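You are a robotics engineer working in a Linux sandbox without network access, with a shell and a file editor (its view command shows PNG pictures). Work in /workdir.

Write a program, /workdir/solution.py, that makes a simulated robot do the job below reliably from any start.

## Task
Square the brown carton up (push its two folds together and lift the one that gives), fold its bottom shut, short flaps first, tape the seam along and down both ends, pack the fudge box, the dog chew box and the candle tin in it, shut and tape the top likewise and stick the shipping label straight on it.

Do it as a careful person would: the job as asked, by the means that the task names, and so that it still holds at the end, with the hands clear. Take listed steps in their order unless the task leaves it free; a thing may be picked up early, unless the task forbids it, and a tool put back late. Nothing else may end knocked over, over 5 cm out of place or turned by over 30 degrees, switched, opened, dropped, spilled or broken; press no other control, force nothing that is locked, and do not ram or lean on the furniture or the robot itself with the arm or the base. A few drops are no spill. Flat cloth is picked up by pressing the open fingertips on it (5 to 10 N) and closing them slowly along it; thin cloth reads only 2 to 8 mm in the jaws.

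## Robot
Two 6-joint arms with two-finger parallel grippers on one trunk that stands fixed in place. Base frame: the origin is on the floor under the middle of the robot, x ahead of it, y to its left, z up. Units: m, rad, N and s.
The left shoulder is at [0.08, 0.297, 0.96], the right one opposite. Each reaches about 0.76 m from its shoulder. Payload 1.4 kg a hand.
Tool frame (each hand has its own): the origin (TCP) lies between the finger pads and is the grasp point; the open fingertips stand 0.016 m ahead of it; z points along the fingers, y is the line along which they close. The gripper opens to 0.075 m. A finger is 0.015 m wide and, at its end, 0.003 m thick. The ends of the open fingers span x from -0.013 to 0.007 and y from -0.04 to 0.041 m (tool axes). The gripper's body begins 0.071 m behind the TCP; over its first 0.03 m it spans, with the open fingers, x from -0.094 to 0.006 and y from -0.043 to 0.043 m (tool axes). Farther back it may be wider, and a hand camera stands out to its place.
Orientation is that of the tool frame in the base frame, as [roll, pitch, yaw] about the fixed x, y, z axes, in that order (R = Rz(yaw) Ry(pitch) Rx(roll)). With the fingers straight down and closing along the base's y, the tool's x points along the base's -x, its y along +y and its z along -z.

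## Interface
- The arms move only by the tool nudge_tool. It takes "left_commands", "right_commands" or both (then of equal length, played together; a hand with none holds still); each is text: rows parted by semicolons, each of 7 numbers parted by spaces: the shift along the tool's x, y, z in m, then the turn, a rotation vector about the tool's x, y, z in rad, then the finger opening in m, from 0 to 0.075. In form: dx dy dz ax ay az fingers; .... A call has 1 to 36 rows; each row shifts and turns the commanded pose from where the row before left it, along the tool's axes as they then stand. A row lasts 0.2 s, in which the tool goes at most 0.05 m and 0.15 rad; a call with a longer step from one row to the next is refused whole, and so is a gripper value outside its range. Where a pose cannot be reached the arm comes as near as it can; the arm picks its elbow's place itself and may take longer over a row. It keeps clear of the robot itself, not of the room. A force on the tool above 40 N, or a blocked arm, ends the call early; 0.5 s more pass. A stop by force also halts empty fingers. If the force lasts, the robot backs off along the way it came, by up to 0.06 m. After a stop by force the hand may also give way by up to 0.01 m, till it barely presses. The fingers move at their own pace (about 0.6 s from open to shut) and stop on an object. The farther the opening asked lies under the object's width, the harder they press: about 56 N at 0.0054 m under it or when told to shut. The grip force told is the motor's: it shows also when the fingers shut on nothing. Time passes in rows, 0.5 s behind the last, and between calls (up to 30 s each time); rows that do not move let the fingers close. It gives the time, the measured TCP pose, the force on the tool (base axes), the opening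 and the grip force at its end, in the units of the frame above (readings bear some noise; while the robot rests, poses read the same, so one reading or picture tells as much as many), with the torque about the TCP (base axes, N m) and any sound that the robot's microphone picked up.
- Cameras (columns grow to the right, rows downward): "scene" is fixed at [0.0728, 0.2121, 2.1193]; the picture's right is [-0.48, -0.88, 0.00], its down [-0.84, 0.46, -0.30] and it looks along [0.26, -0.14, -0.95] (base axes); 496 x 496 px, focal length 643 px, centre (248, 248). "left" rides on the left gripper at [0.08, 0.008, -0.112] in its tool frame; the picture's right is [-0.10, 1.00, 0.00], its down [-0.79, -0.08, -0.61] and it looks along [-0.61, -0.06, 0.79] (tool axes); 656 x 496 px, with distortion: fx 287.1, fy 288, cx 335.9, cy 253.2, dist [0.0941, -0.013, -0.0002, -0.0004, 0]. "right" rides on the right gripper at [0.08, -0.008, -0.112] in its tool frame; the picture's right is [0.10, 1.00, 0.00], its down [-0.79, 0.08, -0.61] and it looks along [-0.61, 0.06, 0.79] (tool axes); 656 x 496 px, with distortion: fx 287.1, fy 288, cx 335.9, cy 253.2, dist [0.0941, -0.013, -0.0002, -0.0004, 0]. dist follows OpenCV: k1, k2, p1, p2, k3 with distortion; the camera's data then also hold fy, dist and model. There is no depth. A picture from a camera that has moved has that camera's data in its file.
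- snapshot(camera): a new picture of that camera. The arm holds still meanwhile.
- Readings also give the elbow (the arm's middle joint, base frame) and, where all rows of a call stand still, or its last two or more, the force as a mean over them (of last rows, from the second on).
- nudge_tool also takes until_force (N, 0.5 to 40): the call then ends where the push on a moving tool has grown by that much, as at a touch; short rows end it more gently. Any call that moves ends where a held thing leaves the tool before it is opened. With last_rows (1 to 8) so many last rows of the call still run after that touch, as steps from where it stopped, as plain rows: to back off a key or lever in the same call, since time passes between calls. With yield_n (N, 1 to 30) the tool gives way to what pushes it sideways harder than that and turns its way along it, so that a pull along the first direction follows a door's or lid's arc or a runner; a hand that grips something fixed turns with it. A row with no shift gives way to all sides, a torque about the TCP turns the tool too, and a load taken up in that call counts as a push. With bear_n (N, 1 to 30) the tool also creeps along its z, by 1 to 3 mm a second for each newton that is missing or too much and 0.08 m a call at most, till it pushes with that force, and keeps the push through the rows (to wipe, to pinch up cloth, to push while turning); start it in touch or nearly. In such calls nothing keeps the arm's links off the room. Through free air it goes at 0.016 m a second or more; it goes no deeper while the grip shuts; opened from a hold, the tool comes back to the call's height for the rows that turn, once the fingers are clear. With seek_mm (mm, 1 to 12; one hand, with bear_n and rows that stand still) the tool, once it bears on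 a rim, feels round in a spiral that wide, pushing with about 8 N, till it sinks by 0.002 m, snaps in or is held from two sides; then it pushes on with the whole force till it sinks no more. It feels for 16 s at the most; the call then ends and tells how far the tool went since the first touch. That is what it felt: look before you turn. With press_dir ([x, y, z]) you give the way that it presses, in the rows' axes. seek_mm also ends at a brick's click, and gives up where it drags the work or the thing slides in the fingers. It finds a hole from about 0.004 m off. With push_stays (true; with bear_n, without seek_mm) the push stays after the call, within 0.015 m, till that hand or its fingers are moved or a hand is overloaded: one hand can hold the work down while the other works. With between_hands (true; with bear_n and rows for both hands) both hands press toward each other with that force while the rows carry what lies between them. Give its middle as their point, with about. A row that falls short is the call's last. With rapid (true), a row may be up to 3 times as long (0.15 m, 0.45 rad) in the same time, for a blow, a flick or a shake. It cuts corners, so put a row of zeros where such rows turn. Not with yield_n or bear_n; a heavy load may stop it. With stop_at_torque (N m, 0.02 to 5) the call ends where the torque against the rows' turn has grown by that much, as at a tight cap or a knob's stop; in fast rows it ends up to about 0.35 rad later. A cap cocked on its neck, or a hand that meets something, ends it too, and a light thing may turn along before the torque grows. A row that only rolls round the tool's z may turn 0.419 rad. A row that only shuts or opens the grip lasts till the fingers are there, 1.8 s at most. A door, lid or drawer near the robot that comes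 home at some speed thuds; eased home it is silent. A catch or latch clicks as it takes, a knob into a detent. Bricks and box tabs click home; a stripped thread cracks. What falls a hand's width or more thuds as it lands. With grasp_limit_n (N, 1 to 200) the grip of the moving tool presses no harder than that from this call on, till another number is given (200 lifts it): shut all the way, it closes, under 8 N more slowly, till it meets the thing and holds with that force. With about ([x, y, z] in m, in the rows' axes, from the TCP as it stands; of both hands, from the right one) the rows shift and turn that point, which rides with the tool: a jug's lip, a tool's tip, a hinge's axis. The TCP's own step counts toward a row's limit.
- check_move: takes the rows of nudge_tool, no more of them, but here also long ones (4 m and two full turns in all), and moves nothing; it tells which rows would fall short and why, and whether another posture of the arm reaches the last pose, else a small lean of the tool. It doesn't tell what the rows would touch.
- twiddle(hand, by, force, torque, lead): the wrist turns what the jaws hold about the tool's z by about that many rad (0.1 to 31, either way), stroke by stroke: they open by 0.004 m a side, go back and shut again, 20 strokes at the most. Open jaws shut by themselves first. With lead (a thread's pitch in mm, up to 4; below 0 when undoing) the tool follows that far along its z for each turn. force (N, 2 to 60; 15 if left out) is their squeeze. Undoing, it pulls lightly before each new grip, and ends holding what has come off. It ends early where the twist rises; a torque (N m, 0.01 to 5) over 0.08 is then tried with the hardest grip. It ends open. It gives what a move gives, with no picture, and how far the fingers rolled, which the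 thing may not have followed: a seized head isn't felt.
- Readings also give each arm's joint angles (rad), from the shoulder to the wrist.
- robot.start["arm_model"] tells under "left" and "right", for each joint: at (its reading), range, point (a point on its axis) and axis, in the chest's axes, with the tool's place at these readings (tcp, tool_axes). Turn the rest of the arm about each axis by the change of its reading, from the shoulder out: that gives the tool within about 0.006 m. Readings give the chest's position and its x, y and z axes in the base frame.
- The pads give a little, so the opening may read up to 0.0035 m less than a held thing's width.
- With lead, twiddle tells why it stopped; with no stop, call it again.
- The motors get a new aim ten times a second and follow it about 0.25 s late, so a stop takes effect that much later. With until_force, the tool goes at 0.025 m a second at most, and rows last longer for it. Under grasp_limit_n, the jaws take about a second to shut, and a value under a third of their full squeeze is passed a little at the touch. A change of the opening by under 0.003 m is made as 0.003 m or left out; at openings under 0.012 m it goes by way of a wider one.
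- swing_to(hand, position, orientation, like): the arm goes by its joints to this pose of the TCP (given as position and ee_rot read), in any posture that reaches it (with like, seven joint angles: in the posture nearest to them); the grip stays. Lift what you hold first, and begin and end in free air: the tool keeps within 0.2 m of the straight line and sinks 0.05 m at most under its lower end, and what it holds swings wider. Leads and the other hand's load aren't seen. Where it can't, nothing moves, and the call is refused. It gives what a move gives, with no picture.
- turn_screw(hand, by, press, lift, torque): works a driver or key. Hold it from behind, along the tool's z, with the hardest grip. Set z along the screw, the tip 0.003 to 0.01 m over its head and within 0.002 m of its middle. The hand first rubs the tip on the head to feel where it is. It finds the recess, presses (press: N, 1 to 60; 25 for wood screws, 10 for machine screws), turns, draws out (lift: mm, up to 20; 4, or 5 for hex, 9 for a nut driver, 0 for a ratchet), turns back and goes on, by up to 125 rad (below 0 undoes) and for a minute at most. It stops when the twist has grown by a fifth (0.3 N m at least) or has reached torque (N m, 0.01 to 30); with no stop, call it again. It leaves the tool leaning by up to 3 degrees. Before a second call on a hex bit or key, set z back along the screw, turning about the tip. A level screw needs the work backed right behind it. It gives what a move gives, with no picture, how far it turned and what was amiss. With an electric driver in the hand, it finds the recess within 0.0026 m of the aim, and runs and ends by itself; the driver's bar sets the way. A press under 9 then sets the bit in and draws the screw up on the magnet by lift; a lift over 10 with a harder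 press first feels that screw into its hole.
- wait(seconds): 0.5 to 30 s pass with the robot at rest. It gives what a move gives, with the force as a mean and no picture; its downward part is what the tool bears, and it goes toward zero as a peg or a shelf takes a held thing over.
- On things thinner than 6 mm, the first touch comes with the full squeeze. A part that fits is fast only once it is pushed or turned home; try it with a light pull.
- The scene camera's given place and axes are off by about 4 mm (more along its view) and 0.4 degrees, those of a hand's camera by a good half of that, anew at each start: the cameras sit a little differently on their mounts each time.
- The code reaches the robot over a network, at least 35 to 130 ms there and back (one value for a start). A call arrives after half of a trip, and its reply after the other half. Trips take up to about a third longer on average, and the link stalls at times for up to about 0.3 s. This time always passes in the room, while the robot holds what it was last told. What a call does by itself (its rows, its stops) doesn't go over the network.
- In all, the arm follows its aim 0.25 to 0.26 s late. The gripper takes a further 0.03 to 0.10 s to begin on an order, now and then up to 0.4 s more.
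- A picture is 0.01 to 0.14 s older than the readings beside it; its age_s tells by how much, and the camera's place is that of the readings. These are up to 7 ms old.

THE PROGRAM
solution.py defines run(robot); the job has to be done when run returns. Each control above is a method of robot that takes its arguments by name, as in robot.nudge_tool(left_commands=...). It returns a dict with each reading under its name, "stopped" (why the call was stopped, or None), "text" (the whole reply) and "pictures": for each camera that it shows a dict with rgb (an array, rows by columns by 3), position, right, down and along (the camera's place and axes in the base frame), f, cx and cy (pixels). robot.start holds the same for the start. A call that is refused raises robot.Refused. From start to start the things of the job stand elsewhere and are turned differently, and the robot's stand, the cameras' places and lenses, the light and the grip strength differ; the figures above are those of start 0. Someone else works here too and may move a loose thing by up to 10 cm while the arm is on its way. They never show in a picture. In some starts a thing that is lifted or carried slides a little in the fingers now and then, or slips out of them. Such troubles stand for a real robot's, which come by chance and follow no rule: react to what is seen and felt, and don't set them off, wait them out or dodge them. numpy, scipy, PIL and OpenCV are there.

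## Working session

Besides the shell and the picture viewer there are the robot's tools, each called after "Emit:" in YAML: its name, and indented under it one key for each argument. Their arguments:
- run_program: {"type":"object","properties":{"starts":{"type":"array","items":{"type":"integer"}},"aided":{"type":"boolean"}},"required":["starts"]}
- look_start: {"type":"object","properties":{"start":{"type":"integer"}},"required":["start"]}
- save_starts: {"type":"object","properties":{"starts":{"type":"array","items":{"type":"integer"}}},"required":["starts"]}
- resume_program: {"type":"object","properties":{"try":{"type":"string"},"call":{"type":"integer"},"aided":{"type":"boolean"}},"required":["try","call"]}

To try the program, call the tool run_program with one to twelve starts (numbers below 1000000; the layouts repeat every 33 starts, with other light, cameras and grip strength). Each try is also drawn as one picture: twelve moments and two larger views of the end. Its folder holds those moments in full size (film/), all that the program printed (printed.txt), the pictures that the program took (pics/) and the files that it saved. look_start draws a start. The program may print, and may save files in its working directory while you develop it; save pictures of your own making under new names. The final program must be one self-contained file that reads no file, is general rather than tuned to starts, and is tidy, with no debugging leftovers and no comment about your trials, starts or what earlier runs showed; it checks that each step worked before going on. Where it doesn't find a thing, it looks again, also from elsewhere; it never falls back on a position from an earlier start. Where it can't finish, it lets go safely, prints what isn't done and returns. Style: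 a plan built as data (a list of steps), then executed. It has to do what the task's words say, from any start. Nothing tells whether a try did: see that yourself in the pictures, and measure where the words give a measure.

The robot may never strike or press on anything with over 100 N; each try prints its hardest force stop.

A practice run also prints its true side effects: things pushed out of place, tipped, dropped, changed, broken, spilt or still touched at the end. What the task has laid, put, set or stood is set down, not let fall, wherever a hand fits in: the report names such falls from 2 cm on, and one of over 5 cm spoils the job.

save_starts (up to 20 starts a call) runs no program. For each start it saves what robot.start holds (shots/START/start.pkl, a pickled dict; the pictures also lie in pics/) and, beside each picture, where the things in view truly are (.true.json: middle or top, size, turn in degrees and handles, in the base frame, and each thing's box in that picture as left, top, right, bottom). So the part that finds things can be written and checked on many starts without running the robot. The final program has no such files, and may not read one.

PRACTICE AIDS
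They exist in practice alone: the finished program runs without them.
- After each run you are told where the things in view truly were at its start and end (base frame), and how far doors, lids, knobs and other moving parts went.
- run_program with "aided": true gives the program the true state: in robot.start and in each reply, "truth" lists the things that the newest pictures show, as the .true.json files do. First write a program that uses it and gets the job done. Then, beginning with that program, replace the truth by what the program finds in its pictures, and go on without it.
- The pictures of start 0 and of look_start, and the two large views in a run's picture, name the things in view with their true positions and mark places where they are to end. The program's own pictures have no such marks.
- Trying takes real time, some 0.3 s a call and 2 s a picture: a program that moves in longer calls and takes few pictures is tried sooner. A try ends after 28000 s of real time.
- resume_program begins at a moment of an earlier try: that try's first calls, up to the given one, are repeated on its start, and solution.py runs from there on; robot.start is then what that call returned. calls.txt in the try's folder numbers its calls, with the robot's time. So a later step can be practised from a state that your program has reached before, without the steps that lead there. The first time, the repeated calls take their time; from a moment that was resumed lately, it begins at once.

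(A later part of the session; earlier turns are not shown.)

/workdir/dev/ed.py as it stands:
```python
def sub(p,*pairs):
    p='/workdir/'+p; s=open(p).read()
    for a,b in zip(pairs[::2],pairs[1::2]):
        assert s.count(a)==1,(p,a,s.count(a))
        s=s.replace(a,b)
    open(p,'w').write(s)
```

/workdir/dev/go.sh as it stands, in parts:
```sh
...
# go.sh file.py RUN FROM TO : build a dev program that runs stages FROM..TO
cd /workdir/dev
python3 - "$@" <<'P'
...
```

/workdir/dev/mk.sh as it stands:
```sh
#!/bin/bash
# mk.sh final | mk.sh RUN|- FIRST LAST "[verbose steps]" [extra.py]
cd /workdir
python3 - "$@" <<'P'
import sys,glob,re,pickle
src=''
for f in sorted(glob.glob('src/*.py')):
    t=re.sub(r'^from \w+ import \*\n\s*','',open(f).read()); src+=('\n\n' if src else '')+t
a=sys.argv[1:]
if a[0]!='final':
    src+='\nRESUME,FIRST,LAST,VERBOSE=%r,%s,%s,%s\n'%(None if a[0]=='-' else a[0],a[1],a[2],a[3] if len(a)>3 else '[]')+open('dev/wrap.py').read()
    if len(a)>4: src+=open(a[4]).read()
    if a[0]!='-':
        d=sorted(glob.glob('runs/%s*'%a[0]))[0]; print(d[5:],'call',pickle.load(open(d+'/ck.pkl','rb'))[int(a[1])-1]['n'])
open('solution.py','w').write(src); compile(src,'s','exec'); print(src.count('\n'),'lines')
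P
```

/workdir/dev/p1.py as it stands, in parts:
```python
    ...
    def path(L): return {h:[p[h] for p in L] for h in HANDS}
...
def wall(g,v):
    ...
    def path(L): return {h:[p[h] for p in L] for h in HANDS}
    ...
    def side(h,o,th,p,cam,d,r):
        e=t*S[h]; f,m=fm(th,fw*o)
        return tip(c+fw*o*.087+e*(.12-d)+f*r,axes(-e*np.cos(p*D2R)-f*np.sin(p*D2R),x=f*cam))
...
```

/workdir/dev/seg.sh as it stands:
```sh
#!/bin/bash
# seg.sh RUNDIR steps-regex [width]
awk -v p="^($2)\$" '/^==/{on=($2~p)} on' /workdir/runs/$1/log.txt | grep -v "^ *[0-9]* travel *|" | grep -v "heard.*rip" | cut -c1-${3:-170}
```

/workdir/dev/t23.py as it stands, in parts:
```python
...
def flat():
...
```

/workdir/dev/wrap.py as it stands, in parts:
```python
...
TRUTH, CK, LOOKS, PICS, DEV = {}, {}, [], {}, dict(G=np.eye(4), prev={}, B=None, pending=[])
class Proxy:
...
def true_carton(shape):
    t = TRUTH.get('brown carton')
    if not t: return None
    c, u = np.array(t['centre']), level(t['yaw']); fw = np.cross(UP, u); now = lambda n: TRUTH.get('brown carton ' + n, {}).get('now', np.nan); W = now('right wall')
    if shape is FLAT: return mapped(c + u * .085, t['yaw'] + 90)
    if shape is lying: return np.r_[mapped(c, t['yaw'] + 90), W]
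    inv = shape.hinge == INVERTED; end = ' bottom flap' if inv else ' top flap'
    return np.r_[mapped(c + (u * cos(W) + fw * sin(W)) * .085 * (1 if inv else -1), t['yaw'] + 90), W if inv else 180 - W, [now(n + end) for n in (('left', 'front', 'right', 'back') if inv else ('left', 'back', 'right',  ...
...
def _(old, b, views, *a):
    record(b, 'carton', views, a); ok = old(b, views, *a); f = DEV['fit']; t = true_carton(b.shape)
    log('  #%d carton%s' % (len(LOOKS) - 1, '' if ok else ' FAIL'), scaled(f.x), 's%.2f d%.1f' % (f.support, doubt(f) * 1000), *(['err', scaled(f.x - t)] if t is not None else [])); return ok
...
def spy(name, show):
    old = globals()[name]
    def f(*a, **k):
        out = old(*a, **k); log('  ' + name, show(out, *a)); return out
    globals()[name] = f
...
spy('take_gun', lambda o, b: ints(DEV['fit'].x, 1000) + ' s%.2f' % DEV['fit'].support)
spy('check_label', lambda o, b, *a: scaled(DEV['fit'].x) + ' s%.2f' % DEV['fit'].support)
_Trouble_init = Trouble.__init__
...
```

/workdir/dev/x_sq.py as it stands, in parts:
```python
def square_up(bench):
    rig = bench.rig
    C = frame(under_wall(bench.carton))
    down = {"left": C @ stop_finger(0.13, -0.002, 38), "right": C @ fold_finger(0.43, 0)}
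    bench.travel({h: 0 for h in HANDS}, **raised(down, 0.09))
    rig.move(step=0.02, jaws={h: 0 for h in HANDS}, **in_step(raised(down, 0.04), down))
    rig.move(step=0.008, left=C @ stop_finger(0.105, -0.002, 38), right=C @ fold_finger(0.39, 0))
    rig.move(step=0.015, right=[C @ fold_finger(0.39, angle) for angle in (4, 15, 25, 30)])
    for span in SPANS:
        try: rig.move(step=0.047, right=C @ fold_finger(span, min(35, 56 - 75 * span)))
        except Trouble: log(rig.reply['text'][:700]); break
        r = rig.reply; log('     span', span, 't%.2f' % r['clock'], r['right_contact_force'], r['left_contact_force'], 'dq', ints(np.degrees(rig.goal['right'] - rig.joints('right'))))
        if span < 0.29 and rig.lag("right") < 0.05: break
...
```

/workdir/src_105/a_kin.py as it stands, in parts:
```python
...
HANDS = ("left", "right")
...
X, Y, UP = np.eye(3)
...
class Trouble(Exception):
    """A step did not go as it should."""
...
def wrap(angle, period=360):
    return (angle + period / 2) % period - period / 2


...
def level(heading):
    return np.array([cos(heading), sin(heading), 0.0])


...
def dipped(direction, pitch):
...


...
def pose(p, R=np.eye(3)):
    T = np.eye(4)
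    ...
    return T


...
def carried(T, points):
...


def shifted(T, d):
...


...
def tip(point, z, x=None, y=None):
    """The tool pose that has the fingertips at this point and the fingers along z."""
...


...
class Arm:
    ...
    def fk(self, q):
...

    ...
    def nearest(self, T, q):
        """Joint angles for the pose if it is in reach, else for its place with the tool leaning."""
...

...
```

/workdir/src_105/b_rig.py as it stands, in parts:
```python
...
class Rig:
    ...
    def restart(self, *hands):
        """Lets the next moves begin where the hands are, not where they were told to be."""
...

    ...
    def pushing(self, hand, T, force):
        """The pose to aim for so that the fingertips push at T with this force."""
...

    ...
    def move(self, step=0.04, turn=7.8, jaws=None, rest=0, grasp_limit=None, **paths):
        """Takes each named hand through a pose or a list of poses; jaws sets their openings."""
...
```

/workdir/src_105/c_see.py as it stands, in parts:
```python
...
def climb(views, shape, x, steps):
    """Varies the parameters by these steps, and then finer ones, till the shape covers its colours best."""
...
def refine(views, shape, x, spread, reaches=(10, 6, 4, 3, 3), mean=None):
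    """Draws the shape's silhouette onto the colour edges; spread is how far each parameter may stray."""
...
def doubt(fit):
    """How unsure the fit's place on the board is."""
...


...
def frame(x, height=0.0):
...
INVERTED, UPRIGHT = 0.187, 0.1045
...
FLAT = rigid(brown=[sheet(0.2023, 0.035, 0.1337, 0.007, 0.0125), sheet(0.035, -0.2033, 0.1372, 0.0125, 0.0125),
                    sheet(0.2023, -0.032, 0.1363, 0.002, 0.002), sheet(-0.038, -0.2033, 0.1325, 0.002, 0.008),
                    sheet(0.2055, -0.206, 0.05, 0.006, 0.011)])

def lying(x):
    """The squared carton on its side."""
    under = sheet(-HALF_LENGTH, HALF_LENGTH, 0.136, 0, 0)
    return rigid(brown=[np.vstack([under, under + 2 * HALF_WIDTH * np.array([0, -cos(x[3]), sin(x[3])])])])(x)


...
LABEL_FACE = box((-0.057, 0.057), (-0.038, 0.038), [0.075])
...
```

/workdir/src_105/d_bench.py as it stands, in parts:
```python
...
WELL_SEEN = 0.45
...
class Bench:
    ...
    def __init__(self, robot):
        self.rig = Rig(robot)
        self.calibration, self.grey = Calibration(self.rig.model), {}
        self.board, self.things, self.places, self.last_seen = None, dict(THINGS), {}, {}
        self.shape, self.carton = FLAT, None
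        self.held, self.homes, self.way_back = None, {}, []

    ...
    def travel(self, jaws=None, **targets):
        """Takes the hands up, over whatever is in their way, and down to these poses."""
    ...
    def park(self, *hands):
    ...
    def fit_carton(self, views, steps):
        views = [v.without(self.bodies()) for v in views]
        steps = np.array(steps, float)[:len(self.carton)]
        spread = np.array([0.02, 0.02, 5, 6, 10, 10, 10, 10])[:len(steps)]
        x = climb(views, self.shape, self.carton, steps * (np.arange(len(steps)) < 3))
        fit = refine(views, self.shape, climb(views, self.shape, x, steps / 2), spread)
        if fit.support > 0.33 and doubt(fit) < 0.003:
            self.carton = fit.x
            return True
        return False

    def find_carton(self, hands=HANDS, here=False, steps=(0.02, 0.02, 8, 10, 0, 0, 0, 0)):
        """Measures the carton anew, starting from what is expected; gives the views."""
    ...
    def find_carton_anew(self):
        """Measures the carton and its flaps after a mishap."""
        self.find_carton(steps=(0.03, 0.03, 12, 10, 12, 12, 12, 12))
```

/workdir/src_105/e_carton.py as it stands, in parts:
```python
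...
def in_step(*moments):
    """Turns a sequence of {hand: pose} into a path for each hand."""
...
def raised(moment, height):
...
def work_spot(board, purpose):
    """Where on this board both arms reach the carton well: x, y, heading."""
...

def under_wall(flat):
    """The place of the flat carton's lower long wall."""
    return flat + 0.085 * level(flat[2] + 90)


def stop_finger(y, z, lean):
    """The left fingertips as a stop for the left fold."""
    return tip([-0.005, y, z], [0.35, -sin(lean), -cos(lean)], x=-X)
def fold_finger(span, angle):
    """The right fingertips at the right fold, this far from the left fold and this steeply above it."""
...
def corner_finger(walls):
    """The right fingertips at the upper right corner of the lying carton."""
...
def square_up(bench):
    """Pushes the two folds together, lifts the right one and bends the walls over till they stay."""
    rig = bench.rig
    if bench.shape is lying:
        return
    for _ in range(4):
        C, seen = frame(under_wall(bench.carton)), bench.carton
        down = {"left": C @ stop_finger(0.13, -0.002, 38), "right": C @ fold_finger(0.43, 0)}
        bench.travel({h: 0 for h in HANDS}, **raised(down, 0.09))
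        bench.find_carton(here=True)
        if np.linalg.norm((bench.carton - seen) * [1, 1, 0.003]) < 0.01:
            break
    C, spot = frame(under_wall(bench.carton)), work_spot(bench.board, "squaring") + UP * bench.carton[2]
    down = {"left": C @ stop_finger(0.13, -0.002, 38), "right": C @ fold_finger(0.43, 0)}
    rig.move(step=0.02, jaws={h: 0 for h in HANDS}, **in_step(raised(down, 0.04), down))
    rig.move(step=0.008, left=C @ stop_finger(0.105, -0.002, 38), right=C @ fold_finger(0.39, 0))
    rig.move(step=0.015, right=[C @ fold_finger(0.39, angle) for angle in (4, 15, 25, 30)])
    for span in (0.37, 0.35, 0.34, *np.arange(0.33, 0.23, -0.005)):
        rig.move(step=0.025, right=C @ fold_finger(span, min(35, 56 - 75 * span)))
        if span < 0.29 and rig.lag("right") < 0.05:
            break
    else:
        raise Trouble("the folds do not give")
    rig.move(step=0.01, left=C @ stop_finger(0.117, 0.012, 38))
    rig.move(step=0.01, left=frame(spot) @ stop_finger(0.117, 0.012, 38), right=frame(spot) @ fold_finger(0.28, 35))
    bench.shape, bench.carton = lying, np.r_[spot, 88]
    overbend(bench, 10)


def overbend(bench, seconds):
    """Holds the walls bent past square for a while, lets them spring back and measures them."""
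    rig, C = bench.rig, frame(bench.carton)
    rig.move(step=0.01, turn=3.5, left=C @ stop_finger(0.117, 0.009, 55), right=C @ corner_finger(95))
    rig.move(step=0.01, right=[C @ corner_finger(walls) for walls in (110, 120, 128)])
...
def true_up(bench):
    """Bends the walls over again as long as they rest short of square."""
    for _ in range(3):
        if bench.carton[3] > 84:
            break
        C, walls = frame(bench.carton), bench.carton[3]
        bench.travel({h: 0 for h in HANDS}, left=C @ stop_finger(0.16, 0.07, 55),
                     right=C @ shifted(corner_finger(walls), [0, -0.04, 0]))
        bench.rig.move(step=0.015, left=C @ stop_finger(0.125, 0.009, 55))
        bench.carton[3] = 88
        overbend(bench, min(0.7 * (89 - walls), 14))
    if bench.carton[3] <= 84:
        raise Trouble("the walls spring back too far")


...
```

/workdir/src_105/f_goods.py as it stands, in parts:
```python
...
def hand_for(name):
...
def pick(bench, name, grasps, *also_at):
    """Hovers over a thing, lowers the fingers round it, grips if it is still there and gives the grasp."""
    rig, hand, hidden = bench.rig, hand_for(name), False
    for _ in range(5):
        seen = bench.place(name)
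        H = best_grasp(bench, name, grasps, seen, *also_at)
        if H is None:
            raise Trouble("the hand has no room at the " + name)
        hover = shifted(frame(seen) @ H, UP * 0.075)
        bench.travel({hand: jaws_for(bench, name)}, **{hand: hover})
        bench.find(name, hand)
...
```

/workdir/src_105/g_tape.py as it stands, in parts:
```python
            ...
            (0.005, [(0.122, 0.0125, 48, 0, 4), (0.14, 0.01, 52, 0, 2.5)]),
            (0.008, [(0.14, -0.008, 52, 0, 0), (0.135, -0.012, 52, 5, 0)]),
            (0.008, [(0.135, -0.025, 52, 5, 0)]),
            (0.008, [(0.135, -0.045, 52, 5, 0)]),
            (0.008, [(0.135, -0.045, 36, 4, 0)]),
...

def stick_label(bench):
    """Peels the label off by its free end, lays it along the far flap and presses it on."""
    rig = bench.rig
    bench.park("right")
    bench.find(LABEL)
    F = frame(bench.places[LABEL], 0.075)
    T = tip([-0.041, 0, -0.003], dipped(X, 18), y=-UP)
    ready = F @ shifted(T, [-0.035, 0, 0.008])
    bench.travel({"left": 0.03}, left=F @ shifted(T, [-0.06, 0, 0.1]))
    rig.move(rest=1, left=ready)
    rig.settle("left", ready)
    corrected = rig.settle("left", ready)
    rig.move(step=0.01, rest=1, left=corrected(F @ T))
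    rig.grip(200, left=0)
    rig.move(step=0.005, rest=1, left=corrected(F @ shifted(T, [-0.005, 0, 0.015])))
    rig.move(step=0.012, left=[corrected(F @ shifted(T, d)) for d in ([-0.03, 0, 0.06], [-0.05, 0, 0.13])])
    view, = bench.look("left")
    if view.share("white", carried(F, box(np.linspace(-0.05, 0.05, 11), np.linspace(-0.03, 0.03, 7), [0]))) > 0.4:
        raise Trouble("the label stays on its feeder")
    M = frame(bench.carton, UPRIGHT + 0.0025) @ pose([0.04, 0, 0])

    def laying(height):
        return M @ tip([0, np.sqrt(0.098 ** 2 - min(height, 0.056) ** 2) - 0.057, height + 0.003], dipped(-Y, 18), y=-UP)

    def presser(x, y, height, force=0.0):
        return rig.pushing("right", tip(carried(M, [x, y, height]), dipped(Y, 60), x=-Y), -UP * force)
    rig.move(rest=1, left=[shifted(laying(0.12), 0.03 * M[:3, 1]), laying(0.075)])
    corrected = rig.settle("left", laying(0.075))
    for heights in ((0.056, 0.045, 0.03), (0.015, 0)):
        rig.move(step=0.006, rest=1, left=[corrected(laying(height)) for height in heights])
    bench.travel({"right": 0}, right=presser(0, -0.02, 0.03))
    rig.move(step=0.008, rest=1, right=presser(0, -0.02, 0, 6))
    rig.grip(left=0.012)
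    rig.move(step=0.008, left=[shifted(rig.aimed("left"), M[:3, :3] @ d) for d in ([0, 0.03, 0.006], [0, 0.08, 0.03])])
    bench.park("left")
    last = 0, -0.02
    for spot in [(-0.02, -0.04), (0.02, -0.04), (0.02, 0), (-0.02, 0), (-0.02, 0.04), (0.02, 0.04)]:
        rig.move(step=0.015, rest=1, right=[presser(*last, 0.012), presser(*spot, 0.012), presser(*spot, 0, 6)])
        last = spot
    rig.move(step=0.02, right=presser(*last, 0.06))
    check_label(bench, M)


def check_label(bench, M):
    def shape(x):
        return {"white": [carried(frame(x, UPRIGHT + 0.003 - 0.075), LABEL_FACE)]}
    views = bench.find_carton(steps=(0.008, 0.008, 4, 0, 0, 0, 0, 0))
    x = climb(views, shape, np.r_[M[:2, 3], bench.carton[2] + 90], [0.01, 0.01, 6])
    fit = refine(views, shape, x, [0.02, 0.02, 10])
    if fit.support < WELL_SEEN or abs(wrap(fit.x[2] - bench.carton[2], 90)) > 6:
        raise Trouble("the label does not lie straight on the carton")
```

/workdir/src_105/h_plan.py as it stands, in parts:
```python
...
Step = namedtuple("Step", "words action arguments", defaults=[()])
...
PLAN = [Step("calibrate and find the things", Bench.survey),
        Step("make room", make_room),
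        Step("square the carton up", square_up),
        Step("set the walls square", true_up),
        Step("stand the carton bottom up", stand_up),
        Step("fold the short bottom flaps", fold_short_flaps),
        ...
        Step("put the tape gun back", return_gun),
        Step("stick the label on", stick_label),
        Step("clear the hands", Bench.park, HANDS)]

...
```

```bash
cd /workdir && cat > /tmp/e1.py <<'E'
import sys; sys.path.insert(0,'/workdir/dev')
from ed import sub
sub('src/e_carton.py',
'''def under_wall(flat):
    """The place of the flat carton's lower long wall."""
    return flat + 0.085 * level(flat[2] + 90)


''','',
'''    C, spot = frame(under_wall(bench.carton)), work_spot(bench.board, "squaring") + UP * bench.carton[2]
    down = {"left": C @ stop_finger(0.13, -0.002, 38), "right": C @ fold_finger(0.43, 0)}
    rig.move(step=0.02, jaws={h: 0 for h in HANDS}, **in_step(raised(down, 0.04), down))
''','''    C = frame(under_wall(bench.carton))
    down = {"left": C @ stop_finger(0.13, -0.002, 38), "right": C @ fold_finger(0.43, 0)}
    rig.move(step=0.02, jaws={h: 0 for h in HANDS}, **in_step(raised(down, 0.04), down))
    bench.way_back = [{"right": C @ fold_finger(0.42, 28)}, {"right": C @ fold_finger(0.47, 20)},
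                      {"left": C @ stop_finger(0.14, 0.004, 38)}, {"left": C @ stop_finger(0.16, 0.07, 38)}]
''',
'''    rig.move(step=0.01, left=C @ stop_finger(0.117, 0.012, 38))
    rig.move(step=0.01, left=frame(spot) @ stop_finger(0.117, 0.012, 38), right=frame(spot) @ fold_finger(0.28, 35))
    bench.shape, bench.carton = lying, np.r_[spot, 88]
    overbend(bench, 10)


def overbend(bench, seconds):
    """Holds the walls bent past square for a while, lets them spring back and measures them."""
    rig, C = bench.rig, frame(bench.carton)
''','''    bench.shape, bench.carton, bench.way_back = lying, np.r_[under_wall(bench.carton), 88], []
    overbend(bench, 10)


def overbend(bench, seconds):
    """Slides the opened carton to where there is room, holds its walls past square and measures how they rest."""
    rig, spot = bench.rig, work_spot(bench.board, "squaring") + UP * bench.carton[2]
    rig.move(step=0.01, left=frame(bench.carton) @ stop_finger(0.117, 0.012, 38))
    C, bench.carton = frame(spot), np.r_[spot, 88]
    rig.move(step=0.01, left=C @ stop_finger(0.117, 0.012, 38), right=C @ fold_finger(0.28, 35))
''',
'''        bench.travel({h: 0 for h in HANDS}, left=C @ stop_finger(0.16, 0.07, 55),
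                     right=C @ shifted(corner_finger(walls), [0, -0.04, 0]))
        bench.rig.move(step=0.015, left=C @ stop_finger(0.125, 0.009, 55))
        bench.carton[3] = 88
        overbend(bench, min(0.7 * (89 - walls), 14))
''','''        beside = C @ shifted(corner_finger(walls), [0, -0.035, -0.006])
        bench.travel({h: 0 for h in HANDS}, left=C @ stop_finger(0.14, 0.07, 38), right=shifted(beside, UP * 0.04))
        bench.rig.move(step=0.015, left=[C @ stop_finger(y, -0.002, 38) for y in (0.13, 0.117)], right=[beside] * 2)
        bench.rig.move(step=0.01, right=[C @ shifted(corner_finger(angle), -0.006 * UP) for angle in np.linspace(walls, 88, 6)])
        overbend(bench, min(0.7 * (89 - walls), 12))
''')
sub('src/c_see.py',
'''def lying(x):
''','''def under_wall(flat):
    """The place of the flat carton's lower long wall."""
    return flat + 0.085 * level(flat[2] + 90)


def lying(x):
''','"""The squared carton on its side."""','"""The opened carton on its side."""')
sub('src/d_bench.py',
'''        """Measures the carton and its flaps after a mishap."""
        self.find_carton(steps=(0.03, 0.03, 12, 10, 12, 12, 12, 12))
''','''        """Measures the carton and its flaps after a mishap, in which the flat carton may have opened."""
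        steps = (0.03, 0.03, 12, 10, 12, 12, 12, 12)
        try:
            self.find_carton(steps=steps)
        except Trouble:
            if self.shape is not FLAT:
                raise
            self.shape, self.carton = lying, np.r_[under_wall(self.carton), 20]
            self.find_carton(here=True, steps=steps)
''')
sub('src/g_tape.py',
'''            (0.008, [(0.14, -0.008, 52, 0, 0), (0.135, -0.012, 52, 5, 0)]),
            (0.008, [(0.135, -0.025, 52, 5, 0)]),
''','''            (0.008, [(0.141, -0.015, 52, 0, 0)]),
            (0.008, [(0.135, -0.017, 52, 5, 0)]),
            (0.008, [(0.135, -0.028, 52, 5, 0)]),
''',
'''def stick_label(bench):
    """Peels the label off by its free end, lays it along the far flap and presses it on."""
''','''def label_spot(bench):
    """The label's place in the middle of the far flap."""
    return frame(bench.carton, UPRIGHT + 0.0025) @ pose([0.04, 0, 0])


def label_presser(bench, x, y, height, force=0.0):
    return bench.rig.pushing("right", tip(carried(label_spot(bench), [x, y, height]), dipped(Y, 60), x=-Y), -UP * force)


def peel_label(bench):
    """Pinches the label's free end and peels it off its feeder."""
''',
'''    M = frame(bench.carton, UPRIGHT + 0.0025) @ pose([0.04, 0, 0])

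    def laying(height):
        return M @ tip([0, np.sqrt(0.098 ** 2 - min(height, 0.056) ** 2) - 0.057, height + 0.003], dipped(-Y, 18), y=-UP)

    def presser(x, y, height, force=0.0):
        return rig.pushing("right", tip(carried(M, [x, y, height]), dipped(Y, 60), x=-Y), -UP * force)
''','''

def lay_label(bench):
    """Lays the label along the far flap, far end first, and holds it there while the left fingers slip off."""
    rig, M = bench.rig, label_spot(bench)

    def laying(height):
        return M @ tip([0, np.sqrt(0.098 ** 2 - min(height, 0.056) ** 2) - 0.057, height + 0.003], dipped(-Y, 18), y=-UP)
''',
'''    bench.travel({"right": 0}, right=presser(0, -0.02, 0.03))
    rig.move(step=0.008, rest=1, right=presser(0, -0.02, 0, 6))
''','''    bench.travel({"right": 0}, right=label_presser(bench, 0, -0.02, 0.03))
    rig.move(step=0.008, rest=1, right=label_presser(bench, 0, -0.02, 0, 6))
''',
'''    bench.park("left")
    last = 0, -0.02
    for spot in [(-0.02, -0.04), (0.02, -0.04), (0.02, 0), (-0.02, 0), (-0.02, 0.04), (0.02, 0.04)]:
        rig.move(step=0.015, rest=1, right=[presser(*last, 0.012), presser(*spot, 0.012), presser(*spot, 0, 6)])
        last = spot
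    rig.move(step=0.02, right=presser(*last, 0.06))
    check_label(bench, M)


def check_label(bench, M):
    def shape(x):
        return {"white": [carried(frame(x, UPRIGHT + 0.003 - 0.075), LABEL_FACE)]}
    views = bench.find_carton(steps=(0.008, 0.008, 4, 0, 0, 0, 0, 0))
    x = climb(views, shape, np.r_[M[:2, 3], bench.carton[2] + 90], [0.01, 0.01, 6])
    fit = refine(views, shape, x, [0.02, 0.02, 10])
    if fit.support < WELL_SEEN or abs(wrap(fit.x[2] - bench.carton[2], 90)) > 6:
        raise Trouble("the label does not lie straight on the carton")
''','''    bench.park("left")
    rig.move(step=0.015, right=label_presser(bench, 0, -0.02, 0.04))


def press_label(bench):
    """Presses the label on all over, and looks whether it lies straight."""
    for spot in [(-0.02, -0.04), (0.02, -0.04), (0.02, 0), (-0.02, 0), (-0.02, 0.04), (0.02, 0.04)]:
        above = label_presser(bench, *spot, 0.015)
        bench.travel({"right": 0}, right=above)
        bench.rig.move(step=0.008, rest=1, right=label_presser(bench, *spot, 0, 6))
        bench.rig.move(step=0.015, right=above)
    views = bench.find_carton(steps=(0.008, 0.008, 4, 0, 0, 0, 0, 0))
    if not any(label_is_straight(bench, view) for view in views):
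        raise Trouble("the label does not lie straight on the carton")


def label_is_straight(bench, view):
    def shape(x):
        return {"white": [carried(frame(x, UPRIGHT + 0.003 - 0.075), LABEL_FACE)]}
    x = climb([view], shape, np.r_[label_spot(bench)[:2, 3], bench.carton[2] + 90], [0.01, 0.01, 6])
    fit = refine([view], shape, x, [0.02, 0.02, 10])
    return fit.support > WELL_SEEN and doubt(fit) < 0.003 and abs(wrap(fit.x[2] - bench.carton[2], 90)) < 6
''')
sub('src/h_plan.py',
'''        Step("stick the label on", stick_label),
''','''        Step("peel the label off", peel_label),
        Step("lay it on the carton", lay_label),
        Step("press it on", press_label),
''')
sub('src/f_goods.py','rig, hand, hidden = bench.rig, hand_for(name), False','rig, hand, hidden = bench.rig, hand_for(name), False')
sub('dev/wrap.py',"spy('check_label', lambda o, b, *a: scaled","spy('label_is_straight', lambda o, b, *a: str(o) + ' ' + scaled")
sub('dev/bat.sh','check_label','label_is')
E
python3 /tmp/e1.py; grep -h "#.* can" runs/105_*/log.txt | cut -c1-70 | head -60; cat dev/mock.py | head -60
```

```text
  #2 can 392,-291,0 s0.83 d0.3 err 3,-1,0
  #5 can 388,-293,0 s0.98 d0.5 err -1,-4,0
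  #6 can 387,-294,0 s1.00 d0.2 err -2,-4,0
  #7 can 349,-348,0 s0.92 d0.5 err -1,-6,0
  #34 can 351,-351,0 s1.00 d0.3 err 1,-8,0
  #35 can FAIL 349,-351,0 s0.43 d0.6 err -1,-8,0
  #36 can 351,-353,0 s1.00 d0.3 err 1,-10,0
  #2 can 345,-396,0 s0.94 d0.5 err 4,-1,0
  #34 can 346,-398,0 s1.00 d0.3 err 4,-3,0
  #35 can FAIL 344,-400,0 s0.23 d2.2 err 3,-6,0
  #36 can 345,-399,0 s1.00 d0.3 err 4,-5,0
  #2 can 386,-286,0 s0.90 d0.3 err 0,0,0
  #8 can 385,-284,0 s0.57 d0.5 err -1,2,0
  #9 can 385,-285,0 s0.67 d0.3 err -1,1,0
  #10 can 399,-322,0 s0.53 d0.6 err -1,0,0
  #2 can 307,-407,0 s0.93 d0.6 err 0,1,0
  #5 can 308,-409,0 s0.60 d0.5 err 2,-2,0
  #6 can 308,-410,0 s0.65 d0.3 err 1,-2,0
  #7 can 300,-443,0 s0.55 d0.6 err 1,-3,0
  #32 can 300,-443,0 s1.00 d0.3 err 1,-3,0
  #33 can 299,-446,0 s0.77 d0.6 err 0,-7,0
  #2 can 412,-437,0 s0.91 d0.5 err 2,0,0
  #33 can 412,-439,0 s1.00 d0.3 err 2,-2,0
  #34 can FAIL 410,-441,0 s0.21 d2.4 err 1,-4,0
  #35 can 411,-441,0 s1.00 d0.3 err 2,-4,0
  #2 can 383,-380,0 s0.94 d0.4 err 0,0,0
  #8 can 383,-380,0 s0.60 d0.5 err 1,0,0
  #9 can 382,-381,0 s0.73 d0.3 err -1,0,0
  #10 can 362,-402,0 s0.68 d0.5 err -1,-1,0
  #34 can 362,-401,0 s1.00 d0.3 err -1,-1,0
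  #35 can FAIL 360,-403,0 s0.35 d1.3 err -3,-3,0
  #36 can 362,-403,0 s1.00 d0.3 err -1,-2,0
  #2 can 403,-410,0 s0.82 d0.5 err 2,0,0
  #38 can 404,-413,0 s1.00 d0.4 err 2,-3,0
  #39 can FAIL 404,-417,0 s0.34 d1.8 err 3,-7,0
  #40 can 403,-415,0 s1.00 d0.4 err 2,-5,0
  #2 can 261,-318,0 s0.97 d0.5 err 2,0,0
  #35 can 259,-317,0 s1.00 d0.3 err 1,1,0
  #36 can FAIL 259,-320,0 s0.00 d44721.4 err 1,-1,0
  #37 can 259,-318,0 s1.00 d0.3 err 1,1,0
  #2 can 309,-357,0 s0.92 d0.3 err -2,1,0
  #31 can 308,-358,0 s1.00 d0.3 err -2,0,0
  #32 can FAIL 308,-361,0 s0.00 d44721.4 err -3,-3,0
  #33 can 308,-358,0 s1.00 d0.3 err -2,-1,0
  #2 can 325,-263,0 s0.86 d0.4 err 2,0,0
  #8 can 325,-264,0 s0.88 d0.5 err 1,-1,0
  #9 can 324,-265,0 s0.99 d0.3 err 1,-2,0
  #10 can 321,-317,0 s0.77 d0.5 err 1,-3,0
  #34 can 322,-318,0 s1.00 d0.3 err 2,-4,0
  #35 can FAIL 323,-320,0 s0.00 d44721.4 err 3,-6,0
  #36 can 322,-318,0 s1.00 d0.3 err 2,-4,0
  #2 can 533,-270,0 s0.97 d0.4 err 0,-1,0
  #8 can 533,-270,0 s0.63 d0.5 err 0,-1,0
  #9 can 532,-271,0 s0.99 d0.3 err 0,-2,0
  #10 can 429,-339,0 s0.63 d0.5 err -1,-2,0
  #36 can 430,-339,0 s1.00 d0.3 err 0,-2,0
  #37 can 430,-339,0 s1.00 d0.4 err -1,-2,0
  #2 can 325,-307,0 s0.92 d0.3 err 3,-2,0
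from lib import *
from t27 import ALL
import h_plan, g_tape, f_goods, e_carton, d_bench, collections
NAME={FUDGE:FUDGE,CHEWS:CHEWS,TIN:TIN,GUN:'red tape gun',LABEL:LABEL}
def truth(s):
    T=ALL[s]; L=T[LABEL]; h=L['yaw']+90
    t=T.get('grey packing board'); b=np.r_[t['centre'][:2],t['yaw']+90] if t else np.r_[(np.array(L['centre'])-rot(UP,h)@[.095,.35,0])[:2],h]
    t=T['brown carton']; c=np.r_[(np.array(t['centre'])+level(t['yaw'])*.085)[:2],t['yaw']+90]
    P={n:np.r_[T[n]['centre'][:2],T[n]['yaw']] for n in (FUDGE,CHEWS,TIN)}; P[TIN][2]=0
    P[GUN]=np.r_[carried(frame(b),[-.011,-.376,0])[:2],b[2]+10]; P[LABEL]=np.r_[L['centre'][:2],h]
    return b,c,P
class Fake:
    Refused=KeyError
    def __init__(s): s.start=dict(S0); s.n=0; s.rows=0
    def nudge_tool(s,**k):
        s.n+=1; r=dict(B.rig.reply); r['stopped']=None; s.rows+=len(next(v for a,v in k.items() if 'comm' in a).split(';'))
        for h in HANDS:
            T=B.rig.sent[h]; q=np.zeros(7); q[JOINTS]=B.rig.goal[h]
            r[h+'_position']=T[:3,3]; r[h+'_ee_rot']=Rotation.from_matrix(T[:3,:3]).as_euler('xyz'); r[h+'_joint angles']=q; r[h+'_width']=B.rig.opening[h]
        return r
    def wait(s,seconds): return B.rig.reply
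REP=collections.OrderedDict(); STEP=['']; NP=[0]
def rep(kind,val):
    k=(STEP[0],kind); REP[k]=max(REP.get(k,-9e9),val)
def caller():
    import inspect
    return [f.function for f in inspect.stack(0)[2:8] if f.function not in('move','trace','grip','settle','roll','travel')][0]
_trace=Rig.trace; _j=Rig.joints
def slim(arm,q):
    T,p,_=arm.chain(q); ends=[*p[1:],carried(T,[-.044,0,-.11])]
    ball=np.vstack([.024*box(*[(-1,1)]*3),.04*np.eye(3),-.04*np.eye(3)])
    return [np.vstack([a+ball,b+ball]) for a,b in zip(ends,ends[1:])]
def trace(self,paths,step,turn):
    out=_trace(self,paths,step,turn); who=caller(); STEP[0]=CUR[0]+'.'+who if who!=CUR[0] else who
    for h in paths:
        d,a=gap(self.arm[h].fk(out[h][-1]),paths[h][-1])
        if who not in('watch','survey','park'):
            if d>.003: rep(h[0]+' short',d*1000)
            if a>4: rep(h[0]+' lean',a)
        elif d>.02 or a>15: rep(h[0]+' lean',a)
        dq=np.abs(np.diff(np.array([self.goal[h]]+out[h]),axis=0)).max()
        if dq>.45: rep(h[0]+' jump',dq*57)
    if not CHECK: return out
    n=len(next(iter(out.values()))); b=B.board if B.board is not None else TR[0]
    leaf=np.array([[b[0]+.225,b[1]+y,.74] for y in(-.35,.35)]+[[b[0]+.35,b[1]+y,1.0] for y in(-.35,.35)])
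    stand=box((-.2,.15),(-.5,.5),(.8,.88)); brd=box((.2,.9),(-1,1),(.7,BOARD))
    for k in list(range(1,n-1,2))+[n-1]:
        P={}
        for h in HANDS:
            q=out[h][k] if h in out else self.goal[h]; T=self.arm[h].fk(q)
            P[h]=hand_pieces(T,self.opening[h] or .02*(h=='right' and bool(B.held)))+slim(self.arm[h],q)
            if h=='right' and B.held and B.held.name==GUN and who!='carry' and who!='pick' and who!='set_down': P[h]+=B.load(h,T)
        d=room(P['left'][2:9],P['right'][2:9])
        if d<.03: rep('arms',-d*1000)
        for h in out:
            for nm,O in [('leaf',[leaf]),('stand',[stand])]+[(nm[:3],B.body(nm,x)) for nm,x in B.places.items() if nm!=HELD[0] and not(nm==GUN and bool(B.held)) and not (nm==LABEL and who=='stick_label')]:
                d=room(P[h][:4]+P[h][5:],O)
                if d<.004: rep(h[0]+'-'+nm,-d*1000)
            if room(P[h][2:4]+P[h][5:9],[brd])<.004: rep(h[0]+'-board',0)
            if who in('watch','park','survey','pick','carry','pack','take_gun','put_back') or 'travel' in [f.function for f in __import__('inspect').stack(0)[1:4]]:
```

```bash
cd /workdir && cat > /tmp/e1.py <<'E'
import sys; sys.path.insert(0,'/workdir/dev')
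from ed import sub
sub('src/g_tape.py',
'''        above = label_presser(bench, *spot, 0.015)
        bench.travel({"right": 0}, right=above)
        bench.rig.move(step=0.008, rest=1, right=label_presser(bench, *spot, 0, 6))
        bench.rig.move(step=0.015, right=above)
''','''        above, pressing = label_presser(bench, *spot, 0.015), label_presser(bench, *spot, 0, 6)
        bench.travel({"right": 0}, right=above)
        bench.rig.move(step=0.012, right=[pressing] * 4 + [above])
''')
E
python3 /tmp/e1.py; dev/mk.sh 105_start99 2 4 "['all']"
```

```text
105_start99 call 41
1956 lines
```

Emit:
resume_program:
  try: "105_start99"
  call: 41
  aided: true

```text
start 99: the program ran to its end; ended at 142 s after 43 calls; force stops 0; side effects: none; picture: runs/106_start99/film.png
truly, at the start (base frame, m): brown carton middle [0.474, 0.021, 0.75], turned -89.0 degrees; fudge box middle [0.33, 0.222, 0.766], turned 82.0 degrees; dog chew box middle [0.449, 0.203, 0.768], turned -130.0 degrees; candle tin middle [0.331, -0.306, 0.768], turned 73.0 degrees; shipping label middle [0.591, 0.287, 0.823], turned -89.0 degrees; brown carton back bottom flap middle [0.382, -0.15, 0.76], turned to 0.0 degrees (shut 90.0, open 0.0); brown carton right bottom flap middle [0.386, -0.185, 0.753], turned to -0.0 degrees (shut 90.0, open 0.0); brown carton front bottom flap middle [0.38, 0.02, 0.75], turned to 0.0 degrees (shut 90.0, open 0.0); brown carton back wall middle [0.476, -0.149, 0.76], turned to 178.0 degrees (shut 90.0, open 0.0); brown carton right wall middle [0.476, -0.184, 0.753], turned to 2.0 degrees (shut 90.0, open 0.0); brown carton left bottom flap middle [0.384, 0.055, 0.757], turned to 0.0 degrees (shut 90.0, open 0.0); grey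 packing board middle [0.5, -0.064, 0.744], turned -89.0 degrees; brown carton left wall middle [0.474, 0.056, 0.757], turned to 2.0 degrees (shut 90.0, open 0.0); brown carton back top flap middle [0.57, -0.148, 0.76], turned to 0.0 degrees (shut 90.0, open 0.0); brown carton right top flap middle [0.566, -0.183, 0.753], turned to -0.0 degrees (shut 90.0, open 0.0); brown carton front top flap middle [0.568, 0.022, 0.75], turned to 0.0 degrees (shut 90.0, open 0.0)
truly, at the end (base frame, m): brown carton middle [0.35, -0.064, 0.884], turned -89.0 degrees; fudge box middle [0.33, 0.222, 0.766], turned 82.0 degrees; brown carton inside top [0.436, -0.062, 0.929], turned -89.0 degrees; dog chew box middle [0.439, 0.292, 0.768], turned -160.0 degrees; candle tin middle [0.331, -0.306, 0.768], turned 73.0 degrees; brown carton right bottom flap middle [0.439, -0.191, 0.974], turned to -0.0 degrees (shut 90.0, open 0.0); brown carton left bottom flap middle [0.434, 0.053, 0.974], turned to 0.0 degrees (shut 90.0, open 0.0); brown carton right wall middle [0.439, -0.191, 0.884], turned to 84.9 degrees (shut 90.0, open 0.0); brown carton left wall middle [0.434, 0.053, 0.884], turned to 84.9 degrees (shut 90.0, open 0.0); brown carton front bottom flap middle [0.35, -0.064, 0.978], turned to 0.0 degrees (shut 90.0, open 0.0); brown carton back bottom flap middle [0.522, -0.075, 0.978], turned to 0.7 degrees (shut 90.0, open 0.0); brown carton right top flap middle [0.439, -0.191, 0.795], turned to -0.0 degrees (shut 90.0, open 0.0); brown carton left top flap middle [0.434, 0.053, 0.795], turned to 0.0 degrees (shut 90.0, open 0.0); brown carton back wall middle [0.523, -0.075, 0.884], turned to 95.1 degrees (shut 90.0, open 0.0); red tape gun middle [0.493, -0.44, 0.777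], turned 11.0 degrees; brown carton front top flap middle [0.35, -0.064, 0.791], turned to 0.4 degrees (shut 90.0, open 0.0)
truly, parts that move: brown carton back bottom flap turns from 90 (shut) to 0 (open) degrees: 0 at the start, -7.2 to 11.9 on the way, 0.7 at the end; brown carton right bottom flap turns from 90 (shut) to 0 (open) degrees: -0 at the start, -0 to -0 on the way, -0 at the end; brown carton front bottom flap turns from 90 (shut) to 0 (open) degrees: 0 at the start, 0 to 0 on the way, 0 at the end; brown carton back wall turns from 90 (shut) to 0 (open) degrees: 178 at the start, 48.8 to 178 on the way, 95.1 at the end; brown carton right wall turns from 90 (shut) to 0 (open) degrees: 2 at the start, 2 to 131.2 on the way, 84.9 at the end; brown carton left bottom flap turns from 90 (shut) to 0 (open) degrees: 0 at the start, 0 to 0 on the way, 0 at the end; brown carton left wall turns from 90 (shut) to 0 (open) degrees: 2 at the start, 2 to 131.2 on the way, 84.9 at the end; brown carton back top flap turns from 90 (shut) to 0 (open) degrees: 0 at the start, 0 to 1 on the way, 1 at the end
```

```bash
cd /workdir && dev/seg.sh 106_start99 "2|3" 130 | tail -36
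```

```text
== 2 square the carton up
   42 travel C[474,21,750 y-89 t0] G[493,-440,777 y11 t0] L[591,287,823 y-89 t0] Fu[330,222,766 y82 t0] Do[439,292,768 y-160 t0] T
  #0 carton 467,-65,0 s0.65 d0.5 err -1,0,0
   46 square |l e4,1,5 w0 z751 |r e2,0,5 w0 z751
   47 square C[474,17,750 y-89 t0] |l e4,13,4 w0 z750 |r e5,-22,4 w0 z750
   48 square C[473,31,807 y-90 t28] |r e2,-23,4 w0 z945
   49 square C[472,29,802 y-90 t26] |r e1,-41,8 w0 z929
   50 square C[473,30,803 y-89 t27] |r e5,-58,13 w0 z933
   51 square C[473,30,804 y-89 t27] |r e4,-68,15 w0 z934
   52 square |r e4,-77,17 w0 z934
   53 square C[473,30,804 y-90 t27] |r e3,-81,19 w0 z936
   54 square C[473,31,805 y-90 t27] |r e3,-85,21 w0 z937
   55 square |r e3,-89,23 w0 z938
   56 square C[473,31,805 y-90 t28] |r e3,-94,25 w0 z939
   57 square C[472,31,806 y-90 t28] |r e2,-98,26 w0 z940
   58 square C[472,32,806 y-90 t28] |r e2,-102,28 w0 z940
   59 square C[472,17,763 y-90 t6] W=59 |r e2,-66,17 w0 z928
   60 square C[472,16,751 y-90 t1] W=89 |r e-2,-13,3 w0 z912
   61 square W=92 |r e-1,-11,3 w0 z911
   62 overbe C[470,17,751 y-89 t0] |l e0,4,-8 w0 z752
   63 overbe C[484,-105,751 y-88 t1] W=94 |l e-5,10,-8 w0 z751 |r e-1,-3,-1 w0 z906
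   64 overbe C[487,-111,751 y-89 t0] W=95 |l e1,5,-5 w0 z752 |r e0,-5,-2 w0 z907
   65 overbe C[490,-121,756 y-88 t3] W=131 |r e2,-17,3 w0 z877
   67 overbe C[490,-114,750 y-88 t0] W=85 |r e1,2,2 w0 z932
   68 overbe C[490,-114,750 y-87 t0] W=84 |l e2,-1,-4 w0 z834
  #1 carton 487,-116,4,85 s0.53 d0.4 err 5,-1,1,1
   72 END t120 cpu1
== 3 set the walls square
   72 END t120 cpu0
```

```bash
cd /workdir && cat > dev/x_block.py <<'E'
_sq = square_up
def sq(bench):
    if DEV.get('once'): return _sq(bench)
    DEV['once'] = 1; rig = bench.rig; C = frame(under_wall(bench.carton))
    rig.restart(*HANDS); rig.opening = {h: 0 for h in HANDS}
    rig.goal['left'] = rig.nearest('left', C @ stop_finger(0.105, -0.002, 38), rig.goal['left']); rig.sent['left'] = rig.model['left'].fk(rig.goal['left'])
    bench.way_back = [{"right": C @ fold_finger(0.42, 28)}, {"right": C @ fold_finger(0.47, 20)},
                      {"left": C @ stop_finger(0.14, 0.004, 38)}, {"left": C @ stop_finger(0.16, 0.07, 38)}]
    raise Trouble('blocked')
PLAN[2] = Step('sq', sq)
E
dev/mk.sh 105_start99 2 4 "['all']" dev/x_block.py
```

```text
105_start99 call 41
1966 lines
```

Emit:
resume_program:
  try: "105_start99"
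  call: 59
  aided: true

```text
start 99: the program ran to its end; ended at 186 s after 60 calls; force stops 0; side effects: none; picture: runs/107_start99/film.png
truly, at the start (base frame, m): brown carton middle [0.474, 0.021, 0.75], turned -89.0 degrees; fudge box middle [0.33, 0.222, 0.766], turned 82.0 degrees; dog chew box middle [0.449, 0.203, 0.768], turned -130.0 degrees; candle tin middle [0.331, -0.306, 0.768], turned 73.0 degrees; shipping label middle [0.591, 0.287, 0.823], turned -89.0 degrees; brown carton back bottom flap middle [0.382, -0.15, 0.76], turned to 0.0 degrees (shut 90.0, open 0.0); brown carton right bottom flap middle [0.386, -0.185, 0.753], turned to -0.0 degrees (shut 90.0, open 0.0); brown carton front bottom flap middle [0.38, 0.02, 0.75], turned to 0.0 degrees (shut 90.0, open 0.0); brown carton back wall middle [0.476, -0.149, 0.76], turned to 178.0 degrees (shut 90.0, open 0.0); brown carton right wall middle [0.476, -0.184, 0.753], turned to 2.0 degrees (shut 90.0, open 0.0); brown carton left bottom flap middle [0.384, 0.055, 0.757], turned to 0.0 degrees (shut 90.0, open 0.0); grey packing board middle [0.5, -0.064, 0.744], turned -89.0 degrees; brown carton left wall middle [0.474, 0.056, 0.757], turned to 2.0 degrees (shut 90.0, open 0.0); brown carton back top flap middle [0.57, -0.148, 0.76], turned to 0.0 degrees (shut 90.0, open 0.0); brown carton right top flap middle [0.566, -0.183, 0.753], turned to -0.0 degrees (shut 90.0, open 0.0); brown carton front top flap middle [0.568, 0.022, 0.75], turned to 0.0 degrees (shut 90.0, open 0.0)
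truly, at the end (base frame, m): brown carton middle [0.35, -0.063, 0.884], turned -89.0 degrees; fudge box middle [0.33, 0.222, 0.766], turned 82.0 degrees; brown carton inside top [0.437, -0.062, 0.929], turned -89.0 degrees; dog chew box middle [0.439, 0.292, 0.768], turned -160.0 degrees; candle tin middle [0.331, -0.307, 0.768], turned 73.0 degrees; brown carton right bottom flap middle [0.439, -0.19, 0.974], turned to -0.1 degrees (shut 90.0, open 0.0); brown carton left bottom flap middle [0.435, 0.053, 0.974], turned to 0.0 degrees (shut 90.0, open 0.0); brown carton right wall middle [0.439, -0.19, 0.884], turned to 85.6 degrees (shut 90.0, open 0.0); brown carton left wall middle [0.435, 0.053, 0.884], turned to 85.6 degrees (shut 90.0, open 0.0); brown carton front bottom flap middle [0.35, -0.063, 0.978], turned to -0.0 degrees (shut 90.0, open 0.0); brown carton back bottom flap middle [0.523, -0.074, 0.978], turned to 0.7 degrees (shut 90.0, open 0.0); brown carton right top flap middle [0.439, -0.19, 0.795], turned to -0.1 degrees (shut 90.0, open 0.0); brown carton left top flap middle [0.435, 0.053, 0.795], turned to -0.0 degrees (shut 90.0, open 0.0); brown carton back wall middle [0.524, -0.074, 0.884], turned to 94.4 degrees (shut 90.0, open 0.0); red tape gun middle [0.493, -0.44, 0.777], turned 11.0 degrees; brown carton front top flap middle [0.351, -0.063, 0.791], turned to 0.9 degrees (shut 90.0, open 0.0)
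truly, parts that move: brown carton back bottom flap turns from 90 (shut) to 0 (open) degrees: 0 at the start, -7.3 to 11.9 on the way, 0.7 at the end; brown carton right bottom flap turns from 90 (shut) to 0 (open) degrees: -0 at the start, -0.1 to -0 on the way, -0.1 at the end; brown carton front bottom flap turns from 90 (shut) to 0 (open) degrees: 0 at the start, 0 to 0 on the way, -0 at the end; brown carton back wall turns from 90 (shut) to 0 (open) degrees: 178 at the start, 48.6 to 178 on the way, 94.4 at the end; brown carton right wall turns from 90 (shut) to 0 (open) degrees: 2 at the start, 2 to 131.4 on the way, 85.6 at the end; brown carton left bottom flap turns from 90 (shut) to 0 (open) degrees: 0 at the start, 0 to 0 on the way, 0 at the end; brown carton left wall turns from 90 (shut) to 0 (open) degrees: 2 at the start, 2 to 131.4 on the way, 85.6 at the end; brown carton back top flap turns from 90 (shut) to 0 (open) degrees: 0 at the start, 0 to 1.5 on the way, 1 at the end
```

```bash
cd /workdir && dev/seg.sh $(ls runs | tail -1) "2|3|4" 130 | tail -46
```

```text
  TROUBLE blocked
   42 let_go C[473,17,750 y-90 t0] G[493,-440,777 y11 t0] L[591,287,823 y-89 t0] Fu[330,222,766 y82 t0] Do[439,292,768 y-160 t0] T
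   43 let_go |r e2,7,1 w0 z908
   44 let_go |l e1,14,0 w0 z752
   45 let_go |l e1,14,0 w0 z817
   46 let_go |l e1,13,2 w35 z820 |r e2,5,-1 w35 z907
   47 let_go |l e1,12,0 w35 z888 |r e1,4,-3 w35 z984
  #0 carton 461,-70,-1 s0.36 d1.2 err -5,-1,0
  #1 carton FAIL 546,-66,-1 s0.21 d0.9 err 80,3,-1
  #2 carton 463,-69,0 s0.33 d1.2 err -3,0,0
   63 square |l e0,1,5 w0 z751 |r e2,-1,4 w0 z750
   64 square |l e3,14,4 w0 z750 |r e5,-20,4 w0 z750
   65 square W=38 |r e0,-4,0 w0 z941
   66 square W=49 |r e1,-9,3 w0 z924
   67 square W=62 |r e0,-10,1 w0 z921
   68 square W=68 |r e1,-10,2 w0 z920
   69 square W=73 |r e-1,-10,2 w0 z919
   70 square W=76 |r e0,-10,2 w0 z918
   71 square W=77 |r e0,-11,2 w0 z918
   72 square W=80 |r e0,-10,1 w0 z916
   73 square W=82 |r e-1,-10,3 w0 z916
   74 square W=85 |r e-1,-9,2 w0 z915
   75 square W=87 |r e0,-9,2 w0 z914
   76 square W=89 |r e0,-9,2 w0 z913
   77 square W=92 |r e1,-8,2 w0 z912
   78 square W=94 |r e0,-8,2 w0 z910
   79 overbe W=92 |l e-1,3,-8 w0 z752
   80 overbe Ti[331,-307,768 y73 t0] W=94 |l e-2,9,-7 w0 z752 |r e1,-4,-2 w0 z905
   81 overbe |l e-1,5,-6 w0 z751 |r e0,-5,-2 w0 z907
   82 overbe W=131 |r e1,-18,2 w0 z876
   84 overbe W=85 |r e2,0,2 w0 z931
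   85 overbe W=84 |l e2,0,-2 w0 z836
  #3 carton 488,-115,2,85 s0.51 d0.4 err 5,-1,1,1
   89 END t164 cpu2 C[491,-114,750 y-89 t0]
== 3 set the walls square
   89 END t164 cpu0
== 4 stand the carton bottom up
   91 stand_ |r e-1,-3,-1 w60 z915
   92 stand_ C[490,-114,754 y-89 t2] bb=-1 |r e-2,-4,-6 w25 z926
   93 stand_ C[453,-100,793 y-90 t19] bb=-7 W=83 |r e-1,-5,-7 w3 z994
   94 stand_ C[283,-63,890 y-90 t69] |r e-1,-2,-5 w3 z1046
   95 stand_ C[357,-63,884 y-90 t90] bb=12 bt=2 W=86 |r e-10,2,5 w3 z981
   96 stand_ C[350,-63,884 y-89 t90] bb=1 bt=1 |r e-3,1,3 w40 z979
   97 stand_ |r e3,0,-2 w40 z1054
  #4 carton 429,-70,1,85,8,0,4,3 s0.63 d0.5 err 2,-2,1,0,8,0,4,3
   101 END t186 cpu1 ft=1
```

```bash
cd /workdir && cat > /tmp/e1.py <<'E'
import sys; sys.path.insert(0,'/workdir/dev')
from ed import sub
sub('src/d_bench.py',
'''        """Measures the carton and its flaps after a mishap, in which the flat carton may have opened."""
        steps = (0.03, 0.03, 12, 10, 12, 12, 12, 12)
        try:
            self.find_carton(steps=steps)
        except Trouble:
            if self.shape is not FLAT:
                raise
            self.shape, self.carton = lying, np.r_[under_wall(self.carton), 20]
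            self.find_carton(here=True, steps=steps)
''','''        """Measures the carton and its flaps after a mishap."""
        self.find_carton(steps=(0.03, 0.03, 12, 10, 12, 12, 12, 12))
''',
'''        steps = np.array(steps, float)[:len(self.carton)]
        spread = np.array([0.02, 0.02, 5, 6, 10, 10, 10, 10])[:len(steps)]
        x = climb(views, self.shape, self.carton, steps * (np.arange(len(steps)) < 3))
        fit = refine(views, self.shape, climb(views, self.shape, x, steps / 2), spread)
        if fit.support > 0.33 and doubt(fit) < 0.003:
            self.carton = fit.x
            return True
        return False
''','''
        def fitted(shape, x):
            coarse, spread = np.array([steps, (0.02, 0.02, 5, 6, 10, 10, 10, 10)])[:, :len(x)]
            x = climb(views, shape, x, coarse * (np.arange(len(x)) < 3))
            return refine(views, shape, climb(views, shape, x, coarse / 2), spread)
        shape, fit = self.shape, fitted(self.shape, self.carton)
        if self.may_have_opened:
            opened = fitted(lying, np.r_[under_wall(self.carton), 20])
            if opened.x[3] > 10 and opened.support > fit.support:
                shape, fit = lying, opened
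        if fit.support > 0.33 and doubt(fit) < 0.003:
            self.shape, self.carton, self.may_have_opened = shape, fit.x, False
            return True
        return False
''',
'''        self.shape, self.carton = FLAT, None
''','''        self.shape, self.carton, self.may_have_opened = FLAT, None, False
''')
sub('src/e_carton.py',
'''    bench.way_back = [{"right": C @ fold_finger(0.42, 28)}''','''    bench.may_have_opened = True
    bench.way_back = [{"right": C @ fold_finger(0.42, 28)}''',
'''    bench.shape, bench.carton, bench.way_back = lying, np.r_[under_wall(bench.carton), 88], []
''','''    bench.may_have_opened, bench.way_back = False, []
    bench.shape, bench.carton = lying, np.r_[under_wall(bench.carton), 88]
''')
sub('dev/x_block.py',"    raise Trouble","    bench.may_have_opened = True\n    raise Trouble")
sub('dev/wrap.py',"ok = old(b, views, *a); f = DEV['fit']; t = true_carton(b.shape)","DEV['fits'] = []; ok = old(b, views, *a); f = [f for f in DEV['fits'] if len(f.x) == len(b.carton)][-1]; t = true_carton(b.shape)")
E
python3 /tmp/e1.py; dev/mk.sh 105_start106 2 4 "['all']" dev/x_block.py
```

```text
105_start106 call 59
1968 lines
```

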